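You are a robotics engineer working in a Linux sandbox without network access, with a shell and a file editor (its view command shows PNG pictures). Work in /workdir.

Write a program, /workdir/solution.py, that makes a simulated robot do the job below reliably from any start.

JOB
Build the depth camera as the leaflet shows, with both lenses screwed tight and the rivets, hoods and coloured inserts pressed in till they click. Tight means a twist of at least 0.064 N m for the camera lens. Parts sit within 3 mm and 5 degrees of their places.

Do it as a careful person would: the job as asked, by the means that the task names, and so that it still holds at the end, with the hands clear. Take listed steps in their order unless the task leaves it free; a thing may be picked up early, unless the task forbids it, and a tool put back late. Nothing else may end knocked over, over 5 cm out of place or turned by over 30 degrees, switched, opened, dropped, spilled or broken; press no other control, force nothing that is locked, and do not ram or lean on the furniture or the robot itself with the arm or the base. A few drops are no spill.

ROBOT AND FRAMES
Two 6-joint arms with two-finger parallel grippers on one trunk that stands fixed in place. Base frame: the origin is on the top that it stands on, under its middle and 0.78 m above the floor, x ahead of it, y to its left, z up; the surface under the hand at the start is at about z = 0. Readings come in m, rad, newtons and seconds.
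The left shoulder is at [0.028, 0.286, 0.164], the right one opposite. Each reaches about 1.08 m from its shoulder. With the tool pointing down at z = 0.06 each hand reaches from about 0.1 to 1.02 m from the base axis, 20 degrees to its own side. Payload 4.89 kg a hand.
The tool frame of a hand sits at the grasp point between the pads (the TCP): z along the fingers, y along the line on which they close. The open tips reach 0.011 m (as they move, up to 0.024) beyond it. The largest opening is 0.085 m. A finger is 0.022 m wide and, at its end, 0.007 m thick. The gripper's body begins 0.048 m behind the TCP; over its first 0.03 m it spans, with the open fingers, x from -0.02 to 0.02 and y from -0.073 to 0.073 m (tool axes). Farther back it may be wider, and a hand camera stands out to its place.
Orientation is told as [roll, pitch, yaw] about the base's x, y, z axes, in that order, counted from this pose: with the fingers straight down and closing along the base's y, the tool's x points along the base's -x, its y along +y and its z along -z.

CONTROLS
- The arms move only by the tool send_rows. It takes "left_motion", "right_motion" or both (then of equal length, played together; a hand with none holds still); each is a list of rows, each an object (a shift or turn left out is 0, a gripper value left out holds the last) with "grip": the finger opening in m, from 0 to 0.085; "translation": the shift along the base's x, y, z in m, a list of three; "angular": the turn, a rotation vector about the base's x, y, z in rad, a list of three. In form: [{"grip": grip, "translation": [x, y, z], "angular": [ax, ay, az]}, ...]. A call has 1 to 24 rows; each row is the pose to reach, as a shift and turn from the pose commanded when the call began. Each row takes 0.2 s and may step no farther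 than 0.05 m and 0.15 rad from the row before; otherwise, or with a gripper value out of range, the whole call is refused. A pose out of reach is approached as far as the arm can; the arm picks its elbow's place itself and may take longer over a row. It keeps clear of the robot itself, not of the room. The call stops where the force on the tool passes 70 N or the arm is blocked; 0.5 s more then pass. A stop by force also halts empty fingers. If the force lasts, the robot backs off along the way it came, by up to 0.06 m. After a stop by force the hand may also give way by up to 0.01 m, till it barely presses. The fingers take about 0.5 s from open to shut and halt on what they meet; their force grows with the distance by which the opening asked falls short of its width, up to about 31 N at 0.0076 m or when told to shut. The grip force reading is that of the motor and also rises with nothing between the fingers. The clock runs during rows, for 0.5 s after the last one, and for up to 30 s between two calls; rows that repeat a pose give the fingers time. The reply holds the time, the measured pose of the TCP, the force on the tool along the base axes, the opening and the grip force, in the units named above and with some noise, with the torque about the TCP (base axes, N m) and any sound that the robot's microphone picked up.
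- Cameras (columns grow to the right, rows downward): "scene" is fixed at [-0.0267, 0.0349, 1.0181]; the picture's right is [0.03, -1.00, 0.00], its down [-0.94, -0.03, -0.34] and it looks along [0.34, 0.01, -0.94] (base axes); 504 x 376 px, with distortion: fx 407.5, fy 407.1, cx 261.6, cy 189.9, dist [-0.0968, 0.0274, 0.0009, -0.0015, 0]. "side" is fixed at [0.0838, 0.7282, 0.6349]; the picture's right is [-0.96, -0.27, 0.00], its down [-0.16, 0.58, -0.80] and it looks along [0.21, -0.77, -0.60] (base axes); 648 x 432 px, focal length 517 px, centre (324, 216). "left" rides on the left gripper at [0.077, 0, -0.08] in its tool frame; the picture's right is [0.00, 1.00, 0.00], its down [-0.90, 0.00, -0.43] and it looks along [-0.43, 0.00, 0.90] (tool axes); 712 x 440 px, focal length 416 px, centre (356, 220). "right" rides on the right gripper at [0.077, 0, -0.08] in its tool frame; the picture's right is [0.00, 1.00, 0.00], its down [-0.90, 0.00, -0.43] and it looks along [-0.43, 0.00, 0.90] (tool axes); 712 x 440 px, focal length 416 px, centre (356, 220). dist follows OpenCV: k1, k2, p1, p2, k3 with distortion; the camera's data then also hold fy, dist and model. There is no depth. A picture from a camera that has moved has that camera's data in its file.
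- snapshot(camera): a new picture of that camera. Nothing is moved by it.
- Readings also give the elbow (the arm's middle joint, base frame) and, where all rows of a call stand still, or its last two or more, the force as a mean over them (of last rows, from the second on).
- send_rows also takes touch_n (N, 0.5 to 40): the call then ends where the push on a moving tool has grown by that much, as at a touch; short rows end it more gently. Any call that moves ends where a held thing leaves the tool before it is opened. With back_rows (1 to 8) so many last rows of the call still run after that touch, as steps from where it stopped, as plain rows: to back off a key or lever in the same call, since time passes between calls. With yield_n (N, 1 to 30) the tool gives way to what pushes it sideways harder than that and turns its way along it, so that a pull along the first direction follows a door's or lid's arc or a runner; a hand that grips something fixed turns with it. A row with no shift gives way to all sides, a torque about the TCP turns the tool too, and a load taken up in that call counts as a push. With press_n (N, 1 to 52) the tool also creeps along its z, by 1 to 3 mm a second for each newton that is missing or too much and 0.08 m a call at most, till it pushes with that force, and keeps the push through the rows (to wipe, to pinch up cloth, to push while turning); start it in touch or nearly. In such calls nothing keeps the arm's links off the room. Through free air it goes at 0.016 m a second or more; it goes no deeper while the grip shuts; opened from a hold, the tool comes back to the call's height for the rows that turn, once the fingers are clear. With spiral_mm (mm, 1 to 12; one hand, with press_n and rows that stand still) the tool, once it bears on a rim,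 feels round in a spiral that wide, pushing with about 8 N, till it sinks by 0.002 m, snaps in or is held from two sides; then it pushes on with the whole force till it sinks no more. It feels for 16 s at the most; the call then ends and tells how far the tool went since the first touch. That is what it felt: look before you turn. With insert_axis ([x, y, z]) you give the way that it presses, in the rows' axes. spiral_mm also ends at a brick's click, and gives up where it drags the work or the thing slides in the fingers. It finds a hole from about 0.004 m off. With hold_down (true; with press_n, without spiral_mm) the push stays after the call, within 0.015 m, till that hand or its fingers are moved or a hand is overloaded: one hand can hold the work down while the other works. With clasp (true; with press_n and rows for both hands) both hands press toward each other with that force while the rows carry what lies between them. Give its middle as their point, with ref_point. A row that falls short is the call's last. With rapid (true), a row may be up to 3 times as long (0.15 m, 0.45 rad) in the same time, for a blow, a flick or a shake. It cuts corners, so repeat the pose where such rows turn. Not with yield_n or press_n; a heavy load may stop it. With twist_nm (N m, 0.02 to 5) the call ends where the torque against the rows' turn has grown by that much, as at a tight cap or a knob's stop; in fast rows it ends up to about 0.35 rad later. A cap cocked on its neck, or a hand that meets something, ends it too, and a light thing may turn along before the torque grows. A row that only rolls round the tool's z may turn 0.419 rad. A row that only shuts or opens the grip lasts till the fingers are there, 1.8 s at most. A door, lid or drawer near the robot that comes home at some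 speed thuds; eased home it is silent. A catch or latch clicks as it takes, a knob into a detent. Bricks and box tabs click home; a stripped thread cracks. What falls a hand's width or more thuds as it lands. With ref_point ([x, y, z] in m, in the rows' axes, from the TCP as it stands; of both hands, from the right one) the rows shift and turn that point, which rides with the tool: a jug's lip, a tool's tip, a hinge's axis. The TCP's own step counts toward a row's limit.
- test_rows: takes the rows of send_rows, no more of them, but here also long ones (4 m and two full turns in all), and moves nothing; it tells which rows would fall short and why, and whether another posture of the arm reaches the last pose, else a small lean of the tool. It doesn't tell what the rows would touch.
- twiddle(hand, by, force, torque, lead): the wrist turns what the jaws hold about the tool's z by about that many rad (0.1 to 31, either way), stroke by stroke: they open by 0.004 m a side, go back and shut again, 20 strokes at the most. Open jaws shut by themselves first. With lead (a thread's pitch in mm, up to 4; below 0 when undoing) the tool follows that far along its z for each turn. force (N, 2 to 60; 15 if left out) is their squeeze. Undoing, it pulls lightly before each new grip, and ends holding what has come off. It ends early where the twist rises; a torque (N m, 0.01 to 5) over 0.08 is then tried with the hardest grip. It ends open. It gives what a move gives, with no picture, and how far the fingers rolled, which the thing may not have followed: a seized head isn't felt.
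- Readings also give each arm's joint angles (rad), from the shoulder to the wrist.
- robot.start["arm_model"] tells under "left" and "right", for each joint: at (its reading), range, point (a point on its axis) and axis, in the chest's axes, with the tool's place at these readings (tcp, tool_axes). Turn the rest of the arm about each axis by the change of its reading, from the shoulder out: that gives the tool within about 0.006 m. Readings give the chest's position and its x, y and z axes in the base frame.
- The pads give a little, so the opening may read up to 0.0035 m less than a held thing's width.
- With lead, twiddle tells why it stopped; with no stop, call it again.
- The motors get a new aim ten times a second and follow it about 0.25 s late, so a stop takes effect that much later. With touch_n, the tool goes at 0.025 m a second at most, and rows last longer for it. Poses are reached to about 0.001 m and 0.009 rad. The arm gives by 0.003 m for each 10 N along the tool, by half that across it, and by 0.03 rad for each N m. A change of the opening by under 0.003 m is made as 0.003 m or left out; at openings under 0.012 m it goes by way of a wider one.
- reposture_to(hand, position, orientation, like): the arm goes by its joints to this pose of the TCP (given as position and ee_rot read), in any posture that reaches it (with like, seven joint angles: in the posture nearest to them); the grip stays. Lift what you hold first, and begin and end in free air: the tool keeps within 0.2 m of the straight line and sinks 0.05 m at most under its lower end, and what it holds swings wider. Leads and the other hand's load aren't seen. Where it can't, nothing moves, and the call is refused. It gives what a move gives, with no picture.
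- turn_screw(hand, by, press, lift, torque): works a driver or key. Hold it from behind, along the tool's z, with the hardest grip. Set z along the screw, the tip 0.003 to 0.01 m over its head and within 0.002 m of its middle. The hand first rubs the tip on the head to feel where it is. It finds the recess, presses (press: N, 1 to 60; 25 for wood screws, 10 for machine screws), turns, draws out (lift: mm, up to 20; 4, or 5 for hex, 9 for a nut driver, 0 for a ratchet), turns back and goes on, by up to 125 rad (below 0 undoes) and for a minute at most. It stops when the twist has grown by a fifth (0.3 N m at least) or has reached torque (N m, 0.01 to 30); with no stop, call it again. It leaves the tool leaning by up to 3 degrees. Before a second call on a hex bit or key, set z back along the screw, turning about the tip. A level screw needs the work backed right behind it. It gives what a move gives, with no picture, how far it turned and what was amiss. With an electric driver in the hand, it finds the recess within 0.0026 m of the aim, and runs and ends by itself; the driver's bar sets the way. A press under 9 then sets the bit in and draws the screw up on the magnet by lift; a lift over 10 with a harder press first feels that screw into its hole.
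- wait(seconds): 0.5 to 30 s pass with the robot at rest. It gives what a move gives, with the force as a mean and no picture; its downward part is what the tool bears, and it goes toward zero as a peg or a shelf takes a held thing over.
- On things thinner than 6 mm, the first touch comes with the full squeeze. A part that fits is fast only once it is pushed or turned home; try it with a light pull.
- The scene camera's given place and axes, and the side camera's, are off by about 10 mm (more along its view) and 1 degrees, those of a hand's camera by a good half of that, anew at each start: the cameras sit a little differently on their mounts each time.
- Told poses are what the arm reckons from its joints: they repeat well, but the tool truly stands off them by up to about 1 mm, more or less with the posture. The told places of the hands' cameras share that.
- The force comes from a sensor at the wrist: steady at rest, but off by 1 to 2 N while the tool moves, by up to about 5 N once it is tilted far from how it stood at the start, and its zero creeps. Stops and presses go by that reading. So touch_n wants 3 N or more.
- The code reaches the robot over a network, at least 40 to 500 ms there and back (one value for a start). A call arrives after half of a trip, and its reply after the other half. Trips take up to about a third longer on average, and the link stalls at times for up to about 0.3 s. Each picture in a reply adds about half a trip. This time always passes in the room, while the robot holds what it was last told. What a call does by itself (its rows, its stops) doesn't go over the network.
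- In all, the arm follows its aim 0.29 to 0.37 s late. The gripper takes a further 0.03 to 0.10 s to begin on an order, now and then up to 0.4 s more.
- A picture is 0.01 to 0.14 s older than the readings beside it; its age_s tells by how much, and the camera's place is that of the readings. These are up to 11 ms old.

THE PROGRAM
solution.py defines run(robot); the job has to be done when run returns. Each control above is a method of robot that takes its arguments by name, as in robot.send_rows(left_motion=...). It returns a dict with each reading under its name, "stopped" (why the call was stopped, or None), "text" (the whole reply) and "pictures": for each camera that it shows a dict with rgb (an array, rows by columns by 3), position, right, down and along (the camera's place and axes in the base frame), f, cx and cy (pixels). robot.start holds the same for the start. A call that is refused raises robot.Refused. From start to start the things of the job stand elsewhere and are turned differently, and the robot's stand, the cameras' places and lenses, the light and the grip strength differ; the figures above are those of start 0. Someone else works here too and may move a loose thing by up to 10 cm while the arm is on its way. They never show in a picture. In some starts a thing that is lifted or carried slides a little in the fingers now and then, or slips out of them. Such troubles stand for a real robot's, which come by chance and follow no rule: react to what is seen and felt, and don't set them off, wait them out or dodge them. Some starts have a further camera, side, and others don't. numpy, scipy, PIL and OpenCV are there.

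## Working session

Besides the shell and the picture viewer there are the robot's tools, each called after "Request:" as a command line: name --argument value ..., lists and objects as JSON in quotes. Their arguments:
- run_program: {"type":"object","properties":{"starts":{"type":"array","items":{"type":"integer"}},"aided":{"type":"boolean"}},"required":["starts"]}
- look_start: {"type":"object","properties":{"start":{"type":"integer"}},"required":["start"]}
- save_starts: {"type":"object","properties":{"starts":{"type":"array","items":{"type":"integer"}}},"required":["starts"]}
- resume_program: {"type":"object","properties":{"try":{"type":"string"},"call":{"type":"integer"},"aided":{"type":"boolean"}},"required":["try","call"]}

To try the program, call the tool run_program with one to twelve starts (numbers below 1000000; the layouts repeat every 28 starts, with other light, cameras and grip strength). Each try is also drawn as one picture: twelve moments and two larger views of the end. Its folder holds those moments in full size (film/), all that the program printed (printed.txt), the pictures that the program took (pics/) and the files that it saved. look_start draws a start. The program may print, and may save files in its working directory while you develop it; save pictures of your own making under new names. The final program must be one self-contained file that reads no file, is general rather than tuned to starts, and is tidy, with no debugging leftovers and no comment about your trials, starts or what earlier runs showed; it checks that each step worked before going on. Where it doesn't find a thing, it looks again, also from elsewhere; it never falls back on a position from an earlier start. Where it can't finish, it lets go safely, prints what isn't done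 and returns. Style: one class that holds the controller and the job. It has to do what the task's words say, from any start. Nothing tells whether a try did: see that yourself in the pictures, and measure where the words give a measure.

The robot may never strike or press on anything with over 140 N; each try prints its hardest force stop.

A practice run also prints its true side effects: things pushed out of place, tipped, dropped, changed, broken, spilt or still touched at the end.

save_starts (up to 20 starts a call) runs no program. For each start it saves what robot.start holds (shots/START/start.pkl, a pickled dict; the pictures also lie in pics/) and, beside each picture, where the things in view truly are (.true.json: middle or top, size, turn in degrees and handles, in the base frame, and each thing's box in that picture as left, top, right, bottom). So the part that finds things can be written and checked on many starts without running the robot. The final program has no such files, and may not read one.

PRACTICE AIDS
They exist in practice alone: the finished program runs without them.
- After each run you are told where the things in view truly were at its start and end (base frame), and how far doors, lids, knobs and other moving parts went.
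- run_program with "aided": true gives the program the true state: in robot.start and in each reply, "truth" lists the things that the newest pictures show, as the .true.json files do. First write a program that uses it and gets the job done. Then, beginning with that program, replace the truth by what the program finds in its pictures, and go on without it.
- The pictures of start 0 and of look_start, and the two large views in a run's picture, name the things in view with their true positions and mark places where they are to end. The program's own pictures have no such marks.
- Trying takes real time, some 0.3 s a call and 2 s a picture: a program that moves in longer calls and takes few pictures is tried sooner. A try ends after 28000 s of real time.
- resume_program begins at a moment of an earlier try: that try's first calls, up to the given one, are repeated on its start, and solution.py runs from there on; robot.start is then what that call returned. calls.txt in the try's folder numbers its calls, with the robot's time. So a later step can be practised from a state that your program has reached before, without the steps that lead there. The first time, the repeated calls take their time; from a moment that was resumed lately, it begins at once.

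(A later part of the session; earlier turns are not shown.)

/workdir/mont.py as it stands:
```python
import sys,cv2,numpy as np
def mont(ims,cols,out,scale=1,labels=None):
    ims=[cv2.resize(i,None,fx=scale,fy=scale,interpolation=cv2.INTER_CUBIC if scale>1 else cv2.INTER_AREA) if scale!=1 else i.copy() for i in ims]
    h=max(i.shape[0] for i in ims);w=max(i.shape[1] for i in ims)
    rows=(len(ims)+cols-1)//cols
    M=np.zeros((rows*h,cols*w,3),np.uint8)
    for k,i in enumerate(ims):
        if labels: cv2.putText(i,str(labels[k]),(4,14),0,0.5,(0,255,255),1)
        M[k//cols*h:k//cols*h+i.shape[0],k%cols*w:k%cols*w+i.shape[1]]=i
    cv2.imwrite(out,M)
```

View /workdir/view/scenes0.png

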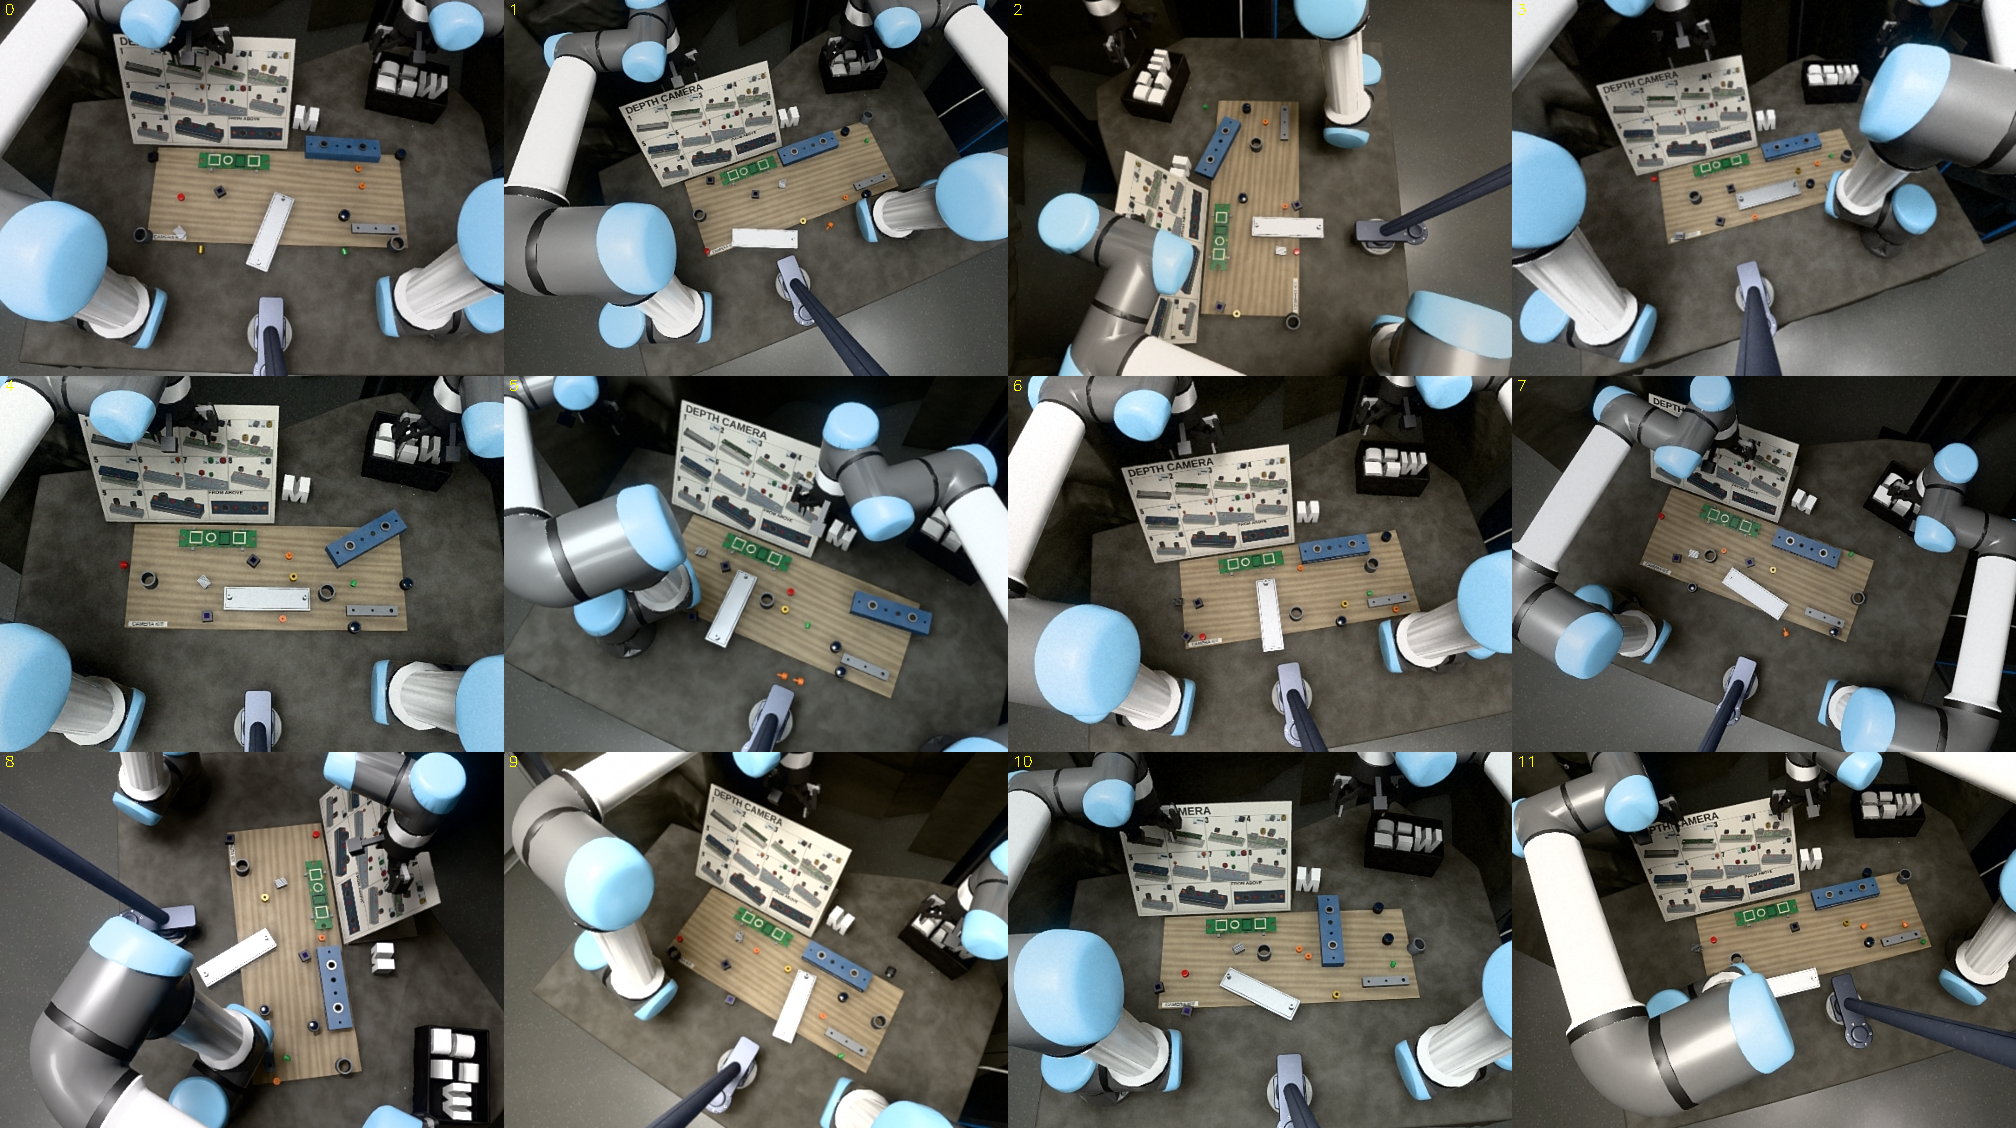

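View /workdir/view/scenes1.png

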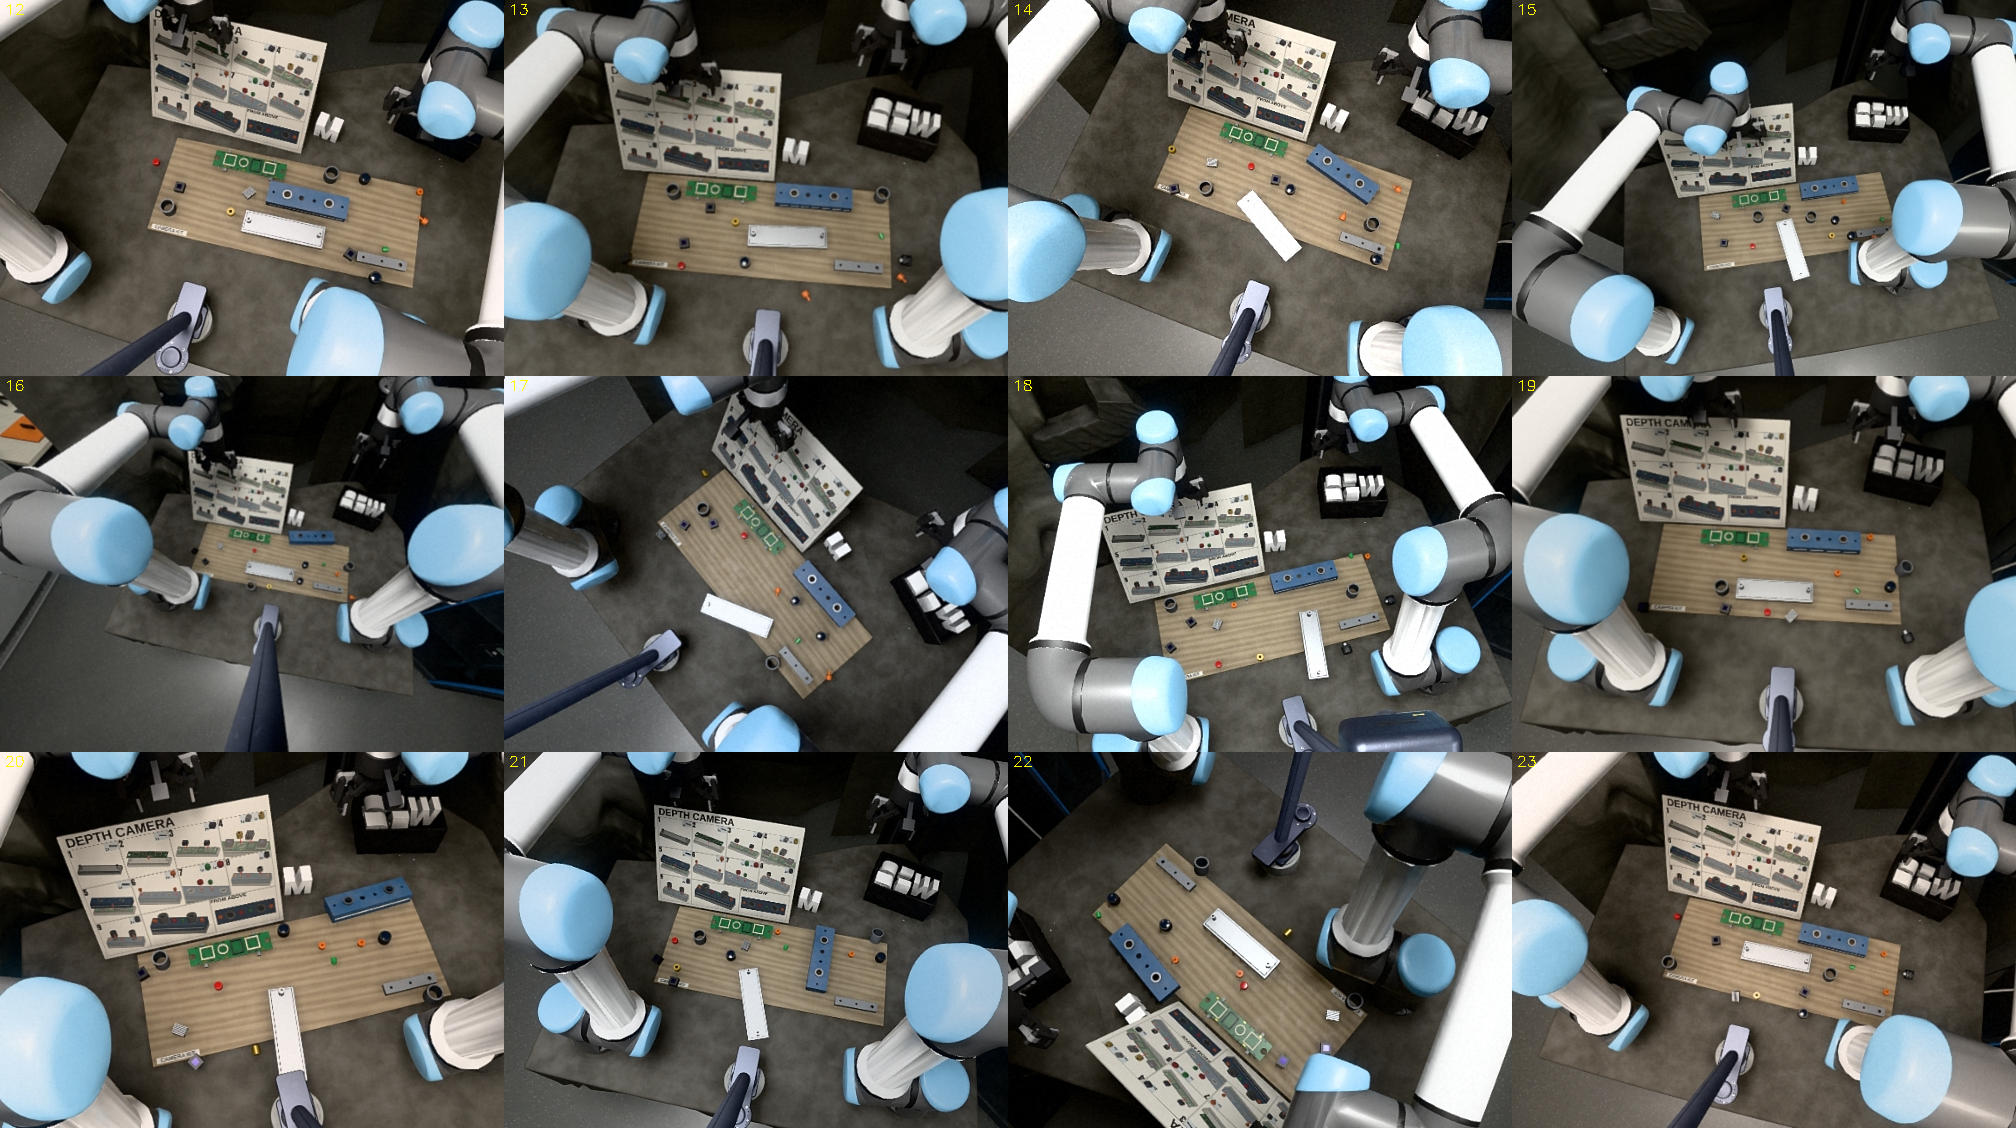

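```bash
cd /workdir; cat > truthtab.py <<'E'
import json,glob,pickle,numpy as np
def things(s):
    out=[]
    for f in sorted(glob.glob(f'shots/{s}/pics/*.true.json')):
        for t in json.load(open(f))['things']:
            if not any(o['name']==t['name'] and o['centre']==t['centre'] for o in out): out.append(t)
    return out
if __name__=='__main__':
    import collections
    D=collections.defaultdict(list)
    for s in range(28):
        T=things(s)
        b=[t for t in T if t['name']=='circuit board']
        for t in T: D[t['name']].append((s,t))
    for n,l in D.items():
        print(n,l[0][1]['size'],len(l))
        print('   ',' '.join(f"{s}:({t['centre'][0]*1000:.0f},{t['centre'][1]*1000:.0f},{t['centre'][2]*1000:.0f})y{t['yaw']:.0f}t{t['tilt']}" for s,t in l))
E
python3 truthtab.py | cut -c1-1800 | head -24
```

```text
camera back [0.2, 0.056, 0.043] 28
    0:(244,1,26)y-20t1 1:(154,29,26)y-112t3 2:(245,-26,26)y0t1 3:(282,-118,27)y-90t0 4:(282,-18,27)y-90t0 5:(215,197,26)y0t1 6:(220,23,26)y178t1 7:(252,52,27)y77t0 8:(156,-91,25)y24t2 9:(223,-46,26)y-172t1 10:(238,58,27)y61t0 11:(100,143,25)y89t9 12:(263,-145,27)y-87t0 13:(269,-32,27)y-87t0 14:(219,31,26)y60t4 15:(192,-83,26)y-172t1 16:(232,32,27)y-90t0 17:(219,-53,26)y-62t4 18:(216,-110,26)y172t1 19:(282,32,27)y-90t0 20:(163,-23,25)y174t1 21:(205,20,25)y20t2 22:(232,82,27)y-90t0 23:(294,-43,27)y91t0 24:(322,163,27)y95t0 25:(222,113,26)y167t1 26:(212,-71,25)y-28t2 27:(253,-56,26)y-177t1
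circuit board [0.188, 0.044, 0.008] 28
    0:(432,102,18)y-90t0 1:(382,2,18)y-90t0 2:(432,2,18)y-90t0 3:(432,2,18)y-90t0 4:(432,102,18)y-90t0 5:(382,202,18)y-90t0 6:(382,52,18)y-90t0 7:(432,202,18)y-90t0 8:(382,52,18)y-90t0 9:(382,152,18)y-90t0 10:(432,102,18)y-90t0 11:(328,135,18)y-90t0 12:(406,-17,18)y-87t0 13:(382,152,18)y-90t0 14:(432,152,18)y-90t0 15:(382,2,18)y-90t0 16:(382,152,18)y-90t0 17:(432,102,18)y-90t0 18:(426,102,18)y-91t0 19:(432,152,18)y-90t0 20:(382,52,18)y-90t0 21:(432,102,18)y-90t0 22:(382,202,18)y-90t0 23:(382,52,18)y-90t0 24:(432,202,18)y-90t0 25:(382,152,18)y-90t0 26:(432,102,18)y-90t0 27:(432,52,18)y-90t0
image sensor [0.024, 0.024, 0.018] 56
    0:(439,320,13)y7t24 0:(344,134,15)y-56t0 1:(392,129,15)y160t0 1:(297,8,15)y-114t0 2:(219,-92,15)y28t0 2:(421,193,15)y162t0 3:(335,-9,15)y93t0 3:(236,46,15)y63t0 4:(240,119,15)y-84t0 4:(375,15,15)y-38t0 5:(310,260,15)y-52t0 5:(156,279,13)y-155t21 6:(193,253,15)y-45t0 6:(282,215,15)y-164t0 7:(269,309,15)y103t0 7:(333,100,15)y-50t0 8:(169,234,15)y-99t0 8:(324,-106,15)y-161t0 9:(223,182,15)y61t0 9:(145,116,9)y-170t0 10:(204,237,13)y75t19 10:(264,311,15)y105t0 11:(261,66,15)y-177t0 11:(169,327,15)y25t0 12:(248,-315,15)y69t0 12:(298,135,15)y92t0 13:(229,226,15)y-166t0 13:(330,174,15)y4t0 14:(342,56,15)y-83t0 14:(227,303,15)y-147t0 15:(331,-84,15)y58t0 15:(243,138,15)y163t0 16:(223,309,15)y50t0 16:(263,370,13)y-14t29 17:(269,247,15)y-77t0 17:(336,195,15)y161t0 18:(369,215,15)y115t0 18:(309,287,15)y28t0 19:(217,370,13)y90t24 19:(226,155,15)y165t0 20:(152,172,13)y34t16 20:(368,254,15)y-69t0 21:(279,319,13)y159t20 21:(222,252,15)y178t0 22:(286,387,15)y-53t0 22:(369,334,15)y-166t0 23:(301,140,15)y110t0 23:(212,-143,15)y164t0 24:(219,113,15)y-19t0 24:(221,50,15)y-70t0 25:(229,34,15)y109t0 25:(356,291,15)y78t0 26:(272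,306,15)y-93t0 26:(265,268,15)y93t0 27:(377,103,15)y119t0 27:(252,223,15)y-75t0
dot projector [0.018, 0.018, 0.018] 28
    0:(192,173,9)y-90t90 1:(163,-100,15)y82t0 2:(375,209,15)y129t0 3:(338,-236,15)y-166t0 4:(336,-80,15)y-91t0 5:(263,72,15)y-161t0 6:(215,-187,15)y-1t0 7:(336,27,15)y-38t0 8:(243,56,15)y-156t0 9:(303,23,15)y70t0 10:(226,-132,15)y-159t0 11:(236,-85,15)y138t0 12:(271,-9,15)y-97t0 13:(297,104,15)y61t0 14:(328,353,15)y114t0 15:(215,-219,15)y-85t0 16:(164,24,15)y159t0 17:(415,335,9)y-6t90 18:(217,47,15)y-91t0 19:(372,121,15)y-55t0 20:(147,47,9)y-91t90 21:(264,255,15)y0t0 22:(139,146,9)y-92t90 23:(172,-15,15)y9t0 24:(202,348,9)y-58t0 25:(164,224,15)y-46t0 26:(355,164,15)y154t0 27:(429,202,15)y-163t0
heat sink [0.02, 0.028, 0.017] 28
    0:(232,227,15)y136t0 1:(300,-85,15)y61t0 2:(263,41,15)y-97t0 3:(225,172,15)y164t0 4:(321,130,15)y134t0 5:(322,337,15)y-174t0 6:(295,270,12)y-5t18 7:(298,265,15)y-175t0 8:(289,92,15)y-74t0 9:(317,195,15)y-70t0 10:(363,109,15)y-154t0 11:(269,356,12)y156t15 12:(331,-38,15)y-125t0 13:(178,366,14)y25t22 14:(329,234,15)y14t0 15:(341,156,15)y-26t0 16:(308,267,15)y122t0 17:(202,269,11)y-172t25 18:(343,143,15)y-126t0 19:(216,-15,15)y-133t0 20:(223,193,15)y148t0 21:(373,76,15)y79t0 22:(220,352,15)y-148t0 23:(158,41,14)y100t25 24:(215,-9,15)y-9t0 25:(288,10,15)y147t0 26:(381,52,15)y74t0 27:(413,267,13)y-120t24
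camera cover [0.2, 0.056, 0.034] 28
    0:(476,-187,23)y88t11 1:(384,-210,23)y91t0 2:(455,-269,23)y68t0 3:(432,-243,23)y-90t0 4:(435,-259,23)y120t0 5:(360,-179,23)y95t0 6:(382,-193,23)y-90t0 7:(432,-43,23)y-90t0 8:(382,-193,23)y-90t0 9:(382,-93,23)y-90t0 10:(405,-135,23)y178t0 11:(326,-110,23)y-90t0 12:(349,-184,23)y-87t0 13:(382,-93,23)y-90t0 14:(417,-108,23)y73t0 15:(382,-243,23)y-90t0 16:(424,-121,23)y102t7 17:(444,-164,23)y90t0 18:(424,-143,23)y-91t0 19:(432,-93,23)y-90t0 20:(427,-289,22)y-86t9 21:(374,-147,23)y179t0 22:(417,-55,23)y83t0 23:(382,-193,23)y-90t0 24:(432,-43,23)y-90t0 25:(382,-93,23)y-90t0 26:(432,-143,23)y-90t0 27:(432,-193,23)y-90t0
push rivet [0.016, 0.016, 0.025] 56
    0:(423,-229,19)y-28t180 0:(373,-236,19)y-25t180 1:(187,-259,19)y-17t180 1:(121,-173,8)y31t92 2:(316,-364,19)y-79t180 2:(253,-89,19)y-154t180 3:(221,-58,19)y72t180 3:(348,-307,19)y180t180 4:(390,-70,19)y39t180 4:(236,-55,19)y59t180 5:(113,-24,8)y5t92 5:(110,16,8)y1t92 6:(178,-326,19)y-113t180 6:(341,-86,19)y8t180 7:(340,185,19)y132t180 7:(179,-71,8)y135t92 8:(373,-65,19)y162t180 8:(219,-395,19)y-37t180 9:(306,130,19)y60t180 9:(236,-126,19)y119t180 10:(356,-49,19)y-82t180 10:(334,-71,19)y178t180 11:(192,-255,14)y113t92 11:(216,-137,14)y-172t92 12:(454,-455,19)y13t180 12:(386,-475,8)y-104t93 13:(126,-89,8)y128t92 13:(188,-324,8)y151t92 14:(431,-259,14)y-106t92 14:(311,-145,14)y174t92 15:(187,-360,19)y-29t180 15:(327,-286,19)y-7t180 16:(187,-318,8)y1t92 16:(275,-249,19)y7t180 17:(309,-342,14)y-64t93 17:(349,-77,14)y-42t92 18:(391,82,19)y-8t180 18:(446,-360,13)y-96t180 19:(457,-224,19)y86t180 19:(342,-133,19)y-167t180 20:(325,-240,19)y-152t180 20:(340,-151,19)y-94t180 21:(408,-237,19)y-171t180 21:(438,-9,19)y104t180 22:(288,129,19)y80t180 22:(364,-7,19)y-10t180 23:(377,-348,19)y162t180 23:(267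,-370,19)y52t180 24:(322,-73,19)y-147t180 24:(337,-31,19)y-73t180 25:(236,-94,14)y-99t92 25:(176,-123,14)y105t92 26:(374,-15,19)y-37t180 26:(338,-304,19)y147t180 27:(318,-324,19)y32t180 27:(363,-214,19)y144t180
camera lens [0.028, 0.028, 0.03] 56
    0:(287,-183,21)y-105t0 0:(464,-345,21)y53t0 1:(171,-323,21)y-63t0 1:(398,-353,21)y75t0 2:(374,-107,21)y-124t0 2:(377,-406,21)y61t0 3:(277,-255,21)y153t0 3:(287,-445,21)y-81t0 4:(216,-217,21)y-117t0 4:(320,-347,21)y142t0 5:(171,-111,21)y158t0 5:(223,-79,21)y79t0 6:(395,-355,21)y9t0 6:(168,-165,21)y113t0 7:(204,231,15)y-176t0 7:(227,-203,21)y-78t0 8:(320,-279,21)y112t0 8:(209,-229,21)y155t0 9:(309,-150,21)y47t0 9:(447,-238,14)y-91t90 10:(465,-274,21)y106t0 10:(370,-285,21)y-13t0 11:(160,-129,21)y-168t0 11:(378,-200,15)y2t0 12:(207,-382,21)y-174t0 12:(446,-309,21)y15t0 13:(233,-330,14)y-1t90 13:(192,68,21)y145t0 14:(328,10,21)y-16t0 14:(228,-257,21)y-12t0 15:(264,-240,21)y21t0 15:(204,-283,21)y44t0 16:(285,-108,21)y-24t0 16:(210,-95,21)y92t0 17:(371,-128,21)y-163t0 17:(361,-248,21)y-114t0 18:(180,-199,14)y-89t90 18:(287,-372,14)y0t90 19:(307,-269,21)y-149t0 19:(180,-309,14)y110t90 20:(321,-292,21)y-37t0 20:(393,-75,21)y-108t0 21:(329,111,21)y5t0 21:(410,-322,21)y39t0 22:(358,-225,21)y-60t0 22:(320,-80,21)y-3t0 23:(153,-151,15)y29t0 23:(333,-425,14)y0t90 24:(304,-225,21)y146t0 24:(221,-60,21)y170t0 25:(232,-327,14)y-180t90 25:(169,-17,21)y32t0 26:(306,-334,21)y-25t0 26:(332,-221,21)y94t0 27:(455,-355,21)y117t0 27:(342,-173,21)y81t0
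lens hood [0.036, 0.034, 0.034] 56
    0:(220,316,21)y-153t15 0:(216,-310,23)y-29t0 1:(291,194,23)y88t0 1:(423,-449,20)y-96t13 2:(229,223,21)y-178t14 2:(342,-279,23)y-21t0 3:(332,104,23)y-99t0 3:(344,-411,23)y-26t0 4:(322,258,23)y-155t0 4:(297,-156,23)y129t0 5:(211,372,23)y140t0 5:(265,123,23)y-116t0 6:(208,-49,23)y-109t0 6:(314,-289,23)y-113t0 7:(309,215,23)y83t0 7:(343,-235,23)y-64t0 8:(194,144,23)y39t0 8:(377,-379,23)y-169t0 9:(173,328,23)y19t0 9:(298,-266,23)y-136t0 10:(346,43,23)y-97t0 10:(347,-358,21)y39t15 11:(203,252,23)y-172t0 11:(336,-306,23)y116t0 12:(237,143,23)y-24t0 12:(433,-225,23)y87t0 13:(365,277,23)y87t0 13:(403,-274,23)y19t0 14:(255,221,23)y-121t0 14:(312,-221,23)y-94t0 15:(314,15,23)y1t0 15:(287,-162,23)y113t0 16:(155,94,22)y133t18 16:(313,-292,23)y-77t0 17:(340,245,23)y-159t0 17:(213,-214,23)y21t0 18:(434,264,23)y153t0 18:(341,-272,23)y-62t0 19:(280,170,23)y-120t0 19:(364,-310,21)y3t14 20:(387,207,23)y-90t0 20:(169,-350,23)y-109t0 21:(369,215,23)y26t0 21:(481,-307,21)y-122t16 22:(165,368,23)y164t0 22:(153,-125,21)y-47t15 23:(202,249,23)y102t0 23:(277,-202,23)y164t0 24:(205,168,22)y94t18 24:(464,-182,23)y107t0 25:(187,318,23)y-36t0 25:(287,-286,23)y115t0 26:(214,59,23)y84t0 26:(449,-361,21)y-176t13 27:(260,95,23)y125t0 27:(205,-403,20)y-43t11
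projector window [0.018, 0.018, 0.016] 28
    0:(326,233,14)y38t0 1:(179,207,14)y142t0 2:(220,42,14)y156t0 3:(446,226,9)y10t92 4:(364,326,9)y-178t92 5:(314,77,14)y164t0 6:(186,211,14)y24t0 7:(373,403,14)y148t0 8:(401,222,14)y58t0 9:(220,342,14)y71t0 10:(300,246,14)y5t0 11:(282,304,14)y-70t0 12:(349,221,8)y43t0 13:(172,224,14)y175t0 14:(356,131,14)y120t0 15:(219,45,14)y-37t0 16:(315,115,14)y-2t0 17:(382,110,14)y19t0 18:(227,165,14)y48t0 19:(223,47,14)y135t0 20:(301,95,14)y28t0 21:(347,287,14)y-173t0 22:(302,156,14)y-44t0 23:(349,276,9)y3t92 24:(268,372,14)y150t0 25:(318,332,14)y33t0 26:(380,289,14)y111t0 27:(197,2,9)y-92t92
status lens [0.013, 0.013, 0.016] 27
    0:(199,-183,6)y121t92 2:(511,-420,8)y106t180 3:(365,-363,12)y22t92 4:(324,-224,12)y65t92 5:(250,4,12)y-89t92 6:(236,-266,12)y17t92 7:(464,-176,12)y79t92 8:(250,-346,12)y68t92 9:(168,-218,12)y-143t92 10:(303,-290,12)y48t92 11:(125,-291,12)y50t92 12:(284,-397,12)y25t92 13:(293,-273,12)y-154t92 14:(283,-306,6)y14t92 15:(245,-405,12)y-12t92 16:(308,-188,12)y58t92 17:(306,-217,12)y110t92 18:(458,-310,12)y-81t92 19:(296,-184,12)y156t92 20:(298,-167,12)y-90t92 21:(392,-41,12)y-88t92 22:(410,-231,12)y140t92 23:(317,-263,12)y-174t92 24:(347,-102,12)y-155t92 25:(271,-53,12)y-1t92 26:(216,-187,12)y84t92 27:(241,-222,12)y-68t92
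letter r [0.057, 0.04, 0.06] 8
    0:(641,-304,72)y-101t0 1:(591,-404,72)y-101t0 9:(591,-254,72)y-101t0 17:(641,-304,72)y-101t0 18:(641,-304,72)y-101t0 20:(591,-354,72)y-101t0 23:(591,-354,72)y-101t0 24:(641,-204,72)y-101t0
```

```bash
cd /workdir; cat > solution.py <<'E'
import numpy as np, pickle, os
from scipy.spatial.transform import Rotation as Rot
R0=np.diag([-1.,1,-1])
def ori(r=0,p=0,y=0): return Rot.from_euler('xyz',[r,p,y]).as_matrix()@R0
class C:
    def __init__(s,robot):
        s.r=robot; s.last=robot.start
        s.cmd={h:(np.array(s.last[h+'_position']),ori(*s.last[h+'_ee_rot'])) for h in('left','right')}
    def move(s,h,p,R,**kw):
        p0,Ra=s.cmd[h]; d=np.array(p)-p0; w=Rot.from_matrix(R@Ra.T).as_rotvec()
        n=int(max(1,np.ceil(np.linalg.norm(d)/0.045),np.ceil(np.linalg.norm(w)/0.14)))
        rows=[{'translation':list(d*k/n),'angular':list(w*k/n)} for k in range(1,n+1)]
        rows+=[rows[-1]]
        s.last=s.r.send_rows(**{h+'_motion':rows},**kw); s.cmd[h]=(np.array(p),R)
        return s.last
    def look(s,h,target,dist,r=0,p=0,y=0):
        R=ori(r,p,y); cam=np.array(target)-dist*(R@np.array([-.43,0,.903]))
        o=s.move(h,cam-R@np.array([.077,0,-.08]),R)
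        print(h,o['stopped'],o[h+'_position'],s.cmd[h][0].round(4),list(o['pictures']))
        return s.r.snapshot(camera=h)
def run(robot):
    c=C(robot)
    print(os.getcwd(),os.listdir('.'),dir(robot))
    print(robot.start.get('truth'))
    o=c.move('left',[0.40,0.17,0.33],ori())
    print({k:v for k,v in o.items() if k not in('pictures','truth')})
    o=c.look('left',[0.52,0.175,0.14],0.33,p=-0.45)
    print({k:v for k,v in o.items() if k not in('pictures',)})
    for yy in (0.27,0.08):
        for (x,z) in ((0.555,0.185),(0.50,0.08)):
            c.look('left',[x,yy,z],0.2,p=-0.42)
    c.move('left',[0.35,0.17,0.3],ori())
    c.look('left',[0.432,0.102,0.02],0.22,p=0.2)
    c.look('left',[0.344,0.134,0.02],0.17,p=0.0)
    c.look('left',[0.28,0.23,0.02],0.2,p=0.0)
    c.look('left',[0.22,0.25,0.02],0.2,p=0.4)
    c.look('left',[0.244,0.0,0.02],0.24,p=0.0,y=-1.2)
    c.move('left',[0.35,0.3,0.3],ori())
    c.move('right',[0.4,-0.25,0.3],ori())
    c.look('right',[0.45,-0.2,0.02],0.22,p=0.0)
    c.look('right',[0.45,-0.2,0.02],0.22,p=0.44)
    c.look('right',[0.25,-0.23,0.02],0.22,p=0.0)
    c.look('right',[0.25,-0.23,0.02],0.22,p=0.44)
E
```

```text
(no output)
```

Request:
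run_program --starts '[0]' --aided true

```text
start 0: the program ran to its end; ended at 36 s after 32 calls; force stops 0; side effects: none; picture: runs/003_start0/film.png
truly, at the start (base frame, m): camera back middle [0.244, 0.001, 0.026], turned -20.0 degrees; circuit board middle [0.432, 0.102, 0.018], turned -90.0 degrees; image sensor middle [0.439, 0.32, 0.013], turned 7.0 degrees; image sensor middle [0.344, 0.134, 0.015], turned -56.0 degrees; dot projector middle [0.192, 0.173, 0.009], turned -90.0 degrees; heat sink middle [0.232, 0.227, 0.015], turned 136.0 degrees; camera cover middle [0.476, -0.187, 0.023], turned 88.0 degrees; push rivet middle [0.423, -0.229, 0.019], turned -28.0 degrees; camera lens middle [0.287, -0.183, 0.021], turned -105.0 degrees; lens hood middle [0.22, 0.316, 0.021], turned -153.0 degrees; push rivet middle [0.373, -0.236, 0.019], turned -25.0 degrees; camera lens middle [0.464, -0.345, 0.021], turned 53.0 degrees; lens hood middle [0.216, -0.31, 0.023], turned -29.0 degrees; projector window middle [0.326, 0.233, 0.014], turned 38.0 degrees; status lens middle [0.199, -0.183, 0.006], turned 121.0 degrees; letter r middle [0.641, -0.304, 0.072], turned -101.0 degrees
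truly, at the end (base frame, m): camera back middle [0.244, 0.001, 0.026], turned -20.0 degrees; circuit board middle [0.432, 0.102, 0.018], turned -90.0 degrees; image sensor middle [0.439, 0.32, 0.013], turned 7.0 degrees; image sensor middle [0.344, 0.134, 0.015], turned -56.0 degrees; dot projector middle [0.192, 0.173, 0.009], turned -90.0 degrees; heat sink middle [0.232, 0.227, 0.015], turned 136.0 degrees; camera cover middle [0.476, -0.187, 0.023], turned 88.0 degrees; push rivet middle [0.423, -0.229, 0.019], turned -28.0 degrees; camera lens middle [0.287, -0.183, 0.021], turned -105.0 degrees; lens hood middle [0.22, 0.316, 0.021], turned -153.0 degrees; push rivet middle [0.373, -0.236, 0.019], turned -25.0 degrees; camera lens middle [0.464, -0.345, 0.021], turned 53.0 degrees; lens hood middle [0.216, -0.31, 0.023], turned -29.0 degrees; projector window middle [0.326, 0.233, 0.014], turned 38.0 degrees; status lens middle [0.199, -0.183, 0.006], turned 121.0 degrees; camera kit board middle [0.342, -0.018, 0.01], turned -90.0 degrees
92, 0.173, 0.009], 'size': [0.018, 0.018, 0.018], 'yaw': -90.0, 'tilt': 90, 'foot_top_z': [-0.002, 0.019]}, {'name': 'heat sink', 'centre': [0.232, 0.227, 0.015], 'size': [0.02, 0.028, 0.017], 'yaw': 136.0, 'tilt': 0, 'foot_top_z': [0.006, 0.023]}, {'name': 'camera cover', 'centre': [0.476, -0.187, 0.023], 'size': [0.2, 0.056, 0.034], 'yaw': 88.0, 'tilt': 11, 'foot_top_z': [0.0, 0.045]}, {'name': 'push rivet', 'centre': [0.423, -0.229, 0.019], 'size': [0.016, 0.016, 0.025], 'yaw': -28.0, 'tilt': 180, 'foot_top_z': [0.006, 0.031]}, {'name': 'camera lens', 'centre': [0.287, -0.183, 0.021], 'size': [0.028, 0.028, 0.03], 'yaw': -105.0, 'tilt': 0, 'foot_top_z': [0.006, 0.036]}, {'name': 'lens hood', 'centre': [0.22, 0.316, 0.021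], 'size': [0.036, 0.034, 0.034], 'yaw': -153.0, 'tilt': 15, 'foot_top_z': [0.0, 0.042]}, {'name': 'push rivet', 'centre': [0.373, -0.236, 0.019], 'size': [0.016, 0.016, 0.025], 'yaw': -25.0, 'tilt': 180, 'foot_top_z': [0.006, 0.031]}, {'name': 'camera lens', 'centre': [0.464, -0.345, 0.021], 'size': [0.028, 0.028, 0.03], 'yaw': 53.0, 'tilt': 0, 'foot_top_z': [0.006, 0.036]}, {'name': 'lens hood', 'centre': [0.216, -0.31, 0.023], 'size': [0.036, 0.034, 0.034], 'yaw': -29.0, 'tilt': 0, 'foot_top_z': [0.006, 0.04]}, {'name': 'projector window', 'centre': [0.326, 0.233, 0.014], 'size': [0.018, 0.018, 0.016], 'yaw': 38.0, 'tilt': 0, 'foot_top_z': [0.006, 0.022]}, {'name': 'status lens', 'centre': [0.199, -0.183, 0.006], 'size': [0.013, 0.013, 0.016], 'yaw': 121.0, 'tilt': 92, 'foot_top_z': [-0.001, 0.014]}, {'name': 'letter r', 'centre': [0.641, -0.304, 0.072], 'size': [0.057, 0.04, 0.06], 'yaw': -101.0, 'tilt': 0, 'foot_top_z': [0.042, 0.102]}]}
left None [0.5051, 0.2707, 0.2733] [0.5058 0.27   0.2732] []
left None [0.4502, 0.2705, 0.1686] [0.4508 0.27   0.1682] []
left None [0.5057, 0.0797, 0.2731] [0.5058 0.08   0.2732] []
left None [0.4499, 0.0801, 0.1681] [0.4508 0.08   0.1682] []
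left None [0.4382, 0.1021, 0.1391] [0.4383 0.102  0.1398] []
left None [0.3474, 0.1343, 0.0942] [0.3479 0.134  0.0935] []
left None [0.2706, 0.23, 0.1201] [0.271  0.23   0.1206] []
left None [0.2509, 0.2501, 0.1169] [0.2509 0.25   0.1162] []
left None [0.2343, 0.0248, 0.157] [0.2345 0.0244 0.1567] []
right None [0.4328, -0.1996, 0.1388] [ 0.4324 -0.2     0.1387] []
right None [0.4846, -0.1994, 0.1352] [ 0.4846 -0.2     0.1349] []
right None [0.2328, -0.2301, 0.1384] [ 0.2324 -0.23    0.1387] []
right None [0.2849, -0.2291, 0.1354] [ 0.2846 -0.23    0.1349] []
```

```bash
cd /workdir; ls runs/003_start0 runs/003_start0/pics | head -70; cut -c1-1300 runs/003_start0/printed.txt | head -6; head -8 runs/003_start0/calls.txt | cut -c1-300
```

```text
runs/003_start0:
calls.txt
film
film.png
pics
printed.txt
solution.py

runs/003_start0/pics:
000_left.json
000_left.png
000_right.json
000_right.png
000_scene.json
000_scene.png
000_side.json
000_side.png
003_left.json
003_left.png
006_left.json
006_left.png
008_left.json
008_left.png
010_left.json
010_left.png
013_left.json
013_left.png
016_left.json
016_left.png
019_left.json
019_left.png
021_left.json
021_left.png
023_left.json
023_left.png
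026_left.json
026_left.png
031_right.json
031_right.png
033_right.json
033_right.png
035_right.json
035_right.png
038_right.json
038_right.png
/workdir/runs/003_start0 ['.link', 'solution.py', 'printed.txt', 'pics'] ['Refused', '__class__', '__delattr__', '__dict__', '__dir__', '__doc__', '__eq__', '__firstlineno__', '__format__', '__ge__', '__getattr__', '__getattribute__', '__getstate__', '__gt__', '__hash__', '__init__', '__init_subclass__', '__le__', '__lt__', '__module__', '__ne__', '__new__', '__reduce__', '__reduce_ex__', '__repr__', '__setattr__', '__sizeof__', '__static_attributes__', '__str__', '__subclasshook__', '__weakref__', '_answer', '_n', 'start']
[{'name': 'camera back', 'centre': [0.244, 0.001, 0.026], 'size': [0.2, 0.056, 0.043], 'yaw': -20.0, 'tilt': 1, 'foot_top_z': [0.003, 0.049]}, {'name': 'circuit board', 'centre': [0.432, 0.102, 0.018], 'size': [0.188, 0.044, 0.008], 'yaw': -90.0, 'tilt': 0, 'foot_top_z': [0.014, 0.022]}, {'name': 'image sensor', 'centre': [0.439, 0.32, 0.013], 'size': [0.024, 0.024, 0.018], 'yaw': 7.0, 'tilt': 24, 'foot_top_z': [-0.001, 0.026]}, {'name': 'image sensor', 'centre': [0.344, 0.134, 0.015], 'size': [0.024, 0.024, 0.018], 'yaw': -56.0, 'tilt': 0, 'foot_top_z': [0.006, 0.024]}, {'name': 'dot projector', 'centre': [0.192, 0.173, 0.009], 'size': [0.018, 0.018, 0.018], 'yaw': -90.0, 'tilt': 90, 'foot_top_z': [-0.002, 0.019]}, {'name': 'heat sink', 'centre': [0.232, 0.227, 0.015], 'size': [0.02, 0.028, 0.017], 'yaw': 136.0, 'tilt': 0, 'foot_top_z': [0.006, 0.023]}, {'name': 'camera cover', 'centre': [0.476, -0.187, 0.023], 'size': [0.2, 0.056, 0.034], 'yaw': 88.0, 'tilt': 11, 'foot_top_z': [0.0, 0.045]}, {'name': 'push rivet', 'centre': [0.423, -0.229, 0.019], 'size': [0.016, 0.016, 0.025], 'yaw': -28.0, 'tilt': 180, 'foot_top_z':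 [0.006, 0.031]}, {'name': 'camera lens', 'centre': [0.287, -0.183, 0.021], 'size': [0.028, 0.028, 0.03], 'yaw': -105.0, 'tilt': 0, 'foot_top_z': [0.006, 0.036]}, 
{'stopped': None, 'text': "t: 1.8\nleft_position: [0.3997, 0.1703, 0.3299]\nleft_ee_rot: [0.0, -0.001, 0.0]\nleft_force: [0.1, -0.1, -0.1]\nleft_moment: [0.04, 0.01, 0.0]\nleft_gripper_width: 0.0851\nleft_gripper_force: 0.0\nleft_joint angles: [0.311, -0.22, 0.0, 1.808, 1.59, 1.571, 0.311]\nleft_elbow: [-0.0301, 0.4421, 0.579]\nright_position: [0.5832, -0.2674, 0.2724]\nright_ee_rot: [0.0, 0.0, 0.0]\nright_force: [0.0, -0.2, -0.1]\nright_moment: [0.02, 0.0, 0.0]\nright_gripper_width: 0.0851\nright_gripper_force: 0.1\nright_joint angles: [0.035, 0.101, 0.0, 1.655, 1.756, 1.571, 0.037]\nright_elbow: [0.1031, -0.4108, 0.5869]\nleft joints allow a turn about the tool's z of: [3.316, -2.618]\nchest position: [0.0002, 0.0002, 0.1639]\nchest axes: [[1.0, 0.0001, 0.0], [-0.0001, 1.0, 0.0], [0.0, 0.0, 1.0]]", 't': 1.8, 'left_position': [0.3997, 0.1703, 0.3299], 'left_ee_rot': [0.0, -0.001, 0.0], 'left_force': [0.1, -0.1, -0.1], 'left_moment': [0.04, 0.01, 0.0], 'left_gripper_width': 0.0851, 'left_gripper_force': 0.0, 'left_joint angles': [0.311, -0.22, 0.0, 1.808, 1.59, 1.571, 0.311], 'left_elbow': [-0.0301, 0.4421, 0.579], 'right_position': [0.5832, -0.2674, 0.2724], 'right_ee_rot': [0.0, 0.0, 0.0], 'right_force': [0.0, -0.2, -0.1], 'right_moment': [0.02, 0.0, 0.0], 'right_gripper_width'
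left None [0.366, 0.1752, 0.3077] [0.3667 0.175  0.3081] []
{'stopped': None, 'text': 'taken', 'taken': '', 'truth': [{'name': 'camera back', 'centre': [0.244, 0.001, 0.026], 'size': [0.2, 0.056, 0.043], 'yaw': -20.0, 'tilt': 1, 'foot_top_z': [0.003, 0.049]}, {'name': 'circuit board', 'centre': [0.432, 0.102, 0.018], 'size': [0.188, 0.044, 0.008], 'yaw': -90.0, 'tilt': 0, 'foot_top_z': [0.014, 0.022]}, {'name': 'image sensor', 'centre': [0.439, 0.32, 0.013], 'size': [0.024, 0.024, 0.018], 'yaw': 7.0, 'tilt': 24, 'foot_top_z': [-0.001, 0.026]}, {'name': 'image sensor', 'centre': [0.344, 0.134, 0.015], 'size': [0.024, 0.024, 0.018], 'yaw': -56.0, 'tilt': 0, 'foot_top_z': [0.006, 0.024]}, {'name': 'dot projector', 'centre': [0.192, 0.173, 0.009], 'size': [0.018, 0.018, 0.018], 'yaw': -90.0, 'tilt': 90, 'foot_top_z': [-0.002, 0.019]}, {'name': 'heat sink', 'centre': [0.232, 0.227, 0.015], 'size': [0.02, 0.028, 0.017], 'yaw': 136.0, 'tilt': 0, 'foot_top_z': [0.006, 0.023]}, {'name': 'camera cover', 'centre': [0.476, -0.187, 0.023], 'size': [0.2, 0.056, 0.034], 'yaw': 88.0, 'tilt': 11, 'foot_top_z': [0.0, 0.045]}, {'name': 'push rivet', 'centre': [0.423, -0.229, 0.019], 'size': [0.016, 0.016, 0.025], 'yaw': -28.0, 'tilt': 180, 'foot_top_z': [0.006, 0.031]}, {'name': 'camera lens', 'centre': [0.287, -0.183, 0.021], 'size': [0.028, 0.028, 0.03], 
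left None [0.5051, 0.2707, 0.2733] [0.5058 0.27   0.2732] []
1 1.8 s send_rows
2 3.6 s send_rows
3 3.6 s snapshot
4 5.5 s send_rows
5 5.5 s snapshot
6 7.1 s send_rows
7 7.2 s snapshot
8 9.2 s send_rows
```

View /workdir/runs/003_start0/film.png

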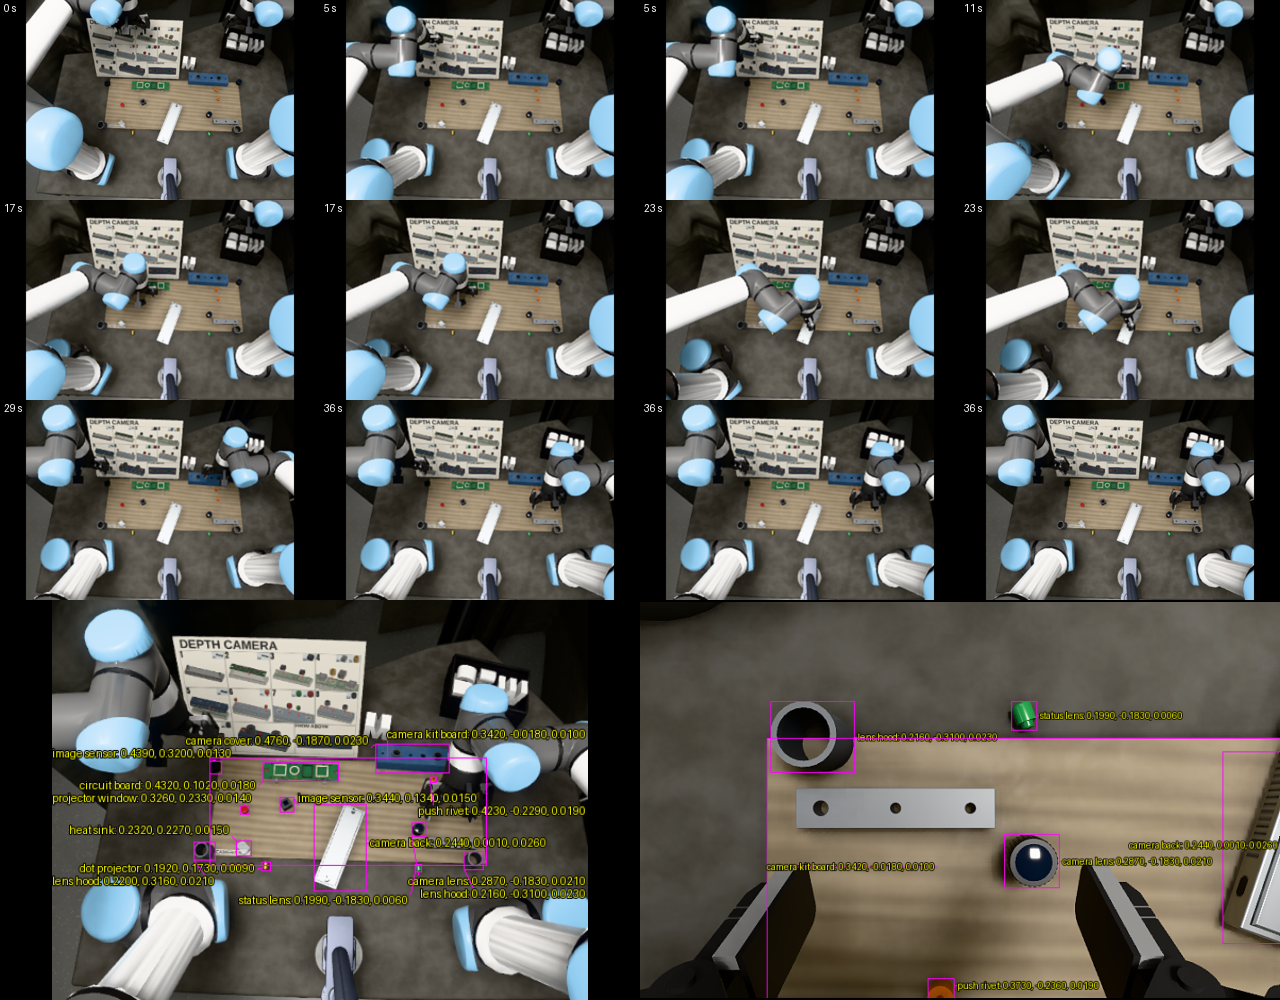

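```bash
cd /workdir; python3 -c "
from mont import *
P='runs/003_start0/pics/'
mont([cv2.imread(P+f'{n:03d}_left.png')[::-1,::-1].copy() for n in (6,10,8,13)],2,'view/a.png',1.4)
mont([cv2.imread(P+f'{n:03d}_left.png')[::-1,::-1].copy() for n in (16,19,21,23)],2,'view/b.png',1.4)
mont([cv2.imread(P+f'{n}.png')[::-1,::-1].copy() for n in ('026_left','031_right','033_right','035_right')],2,'view/c.png',1.4)
"
```

```text
(no output)
```

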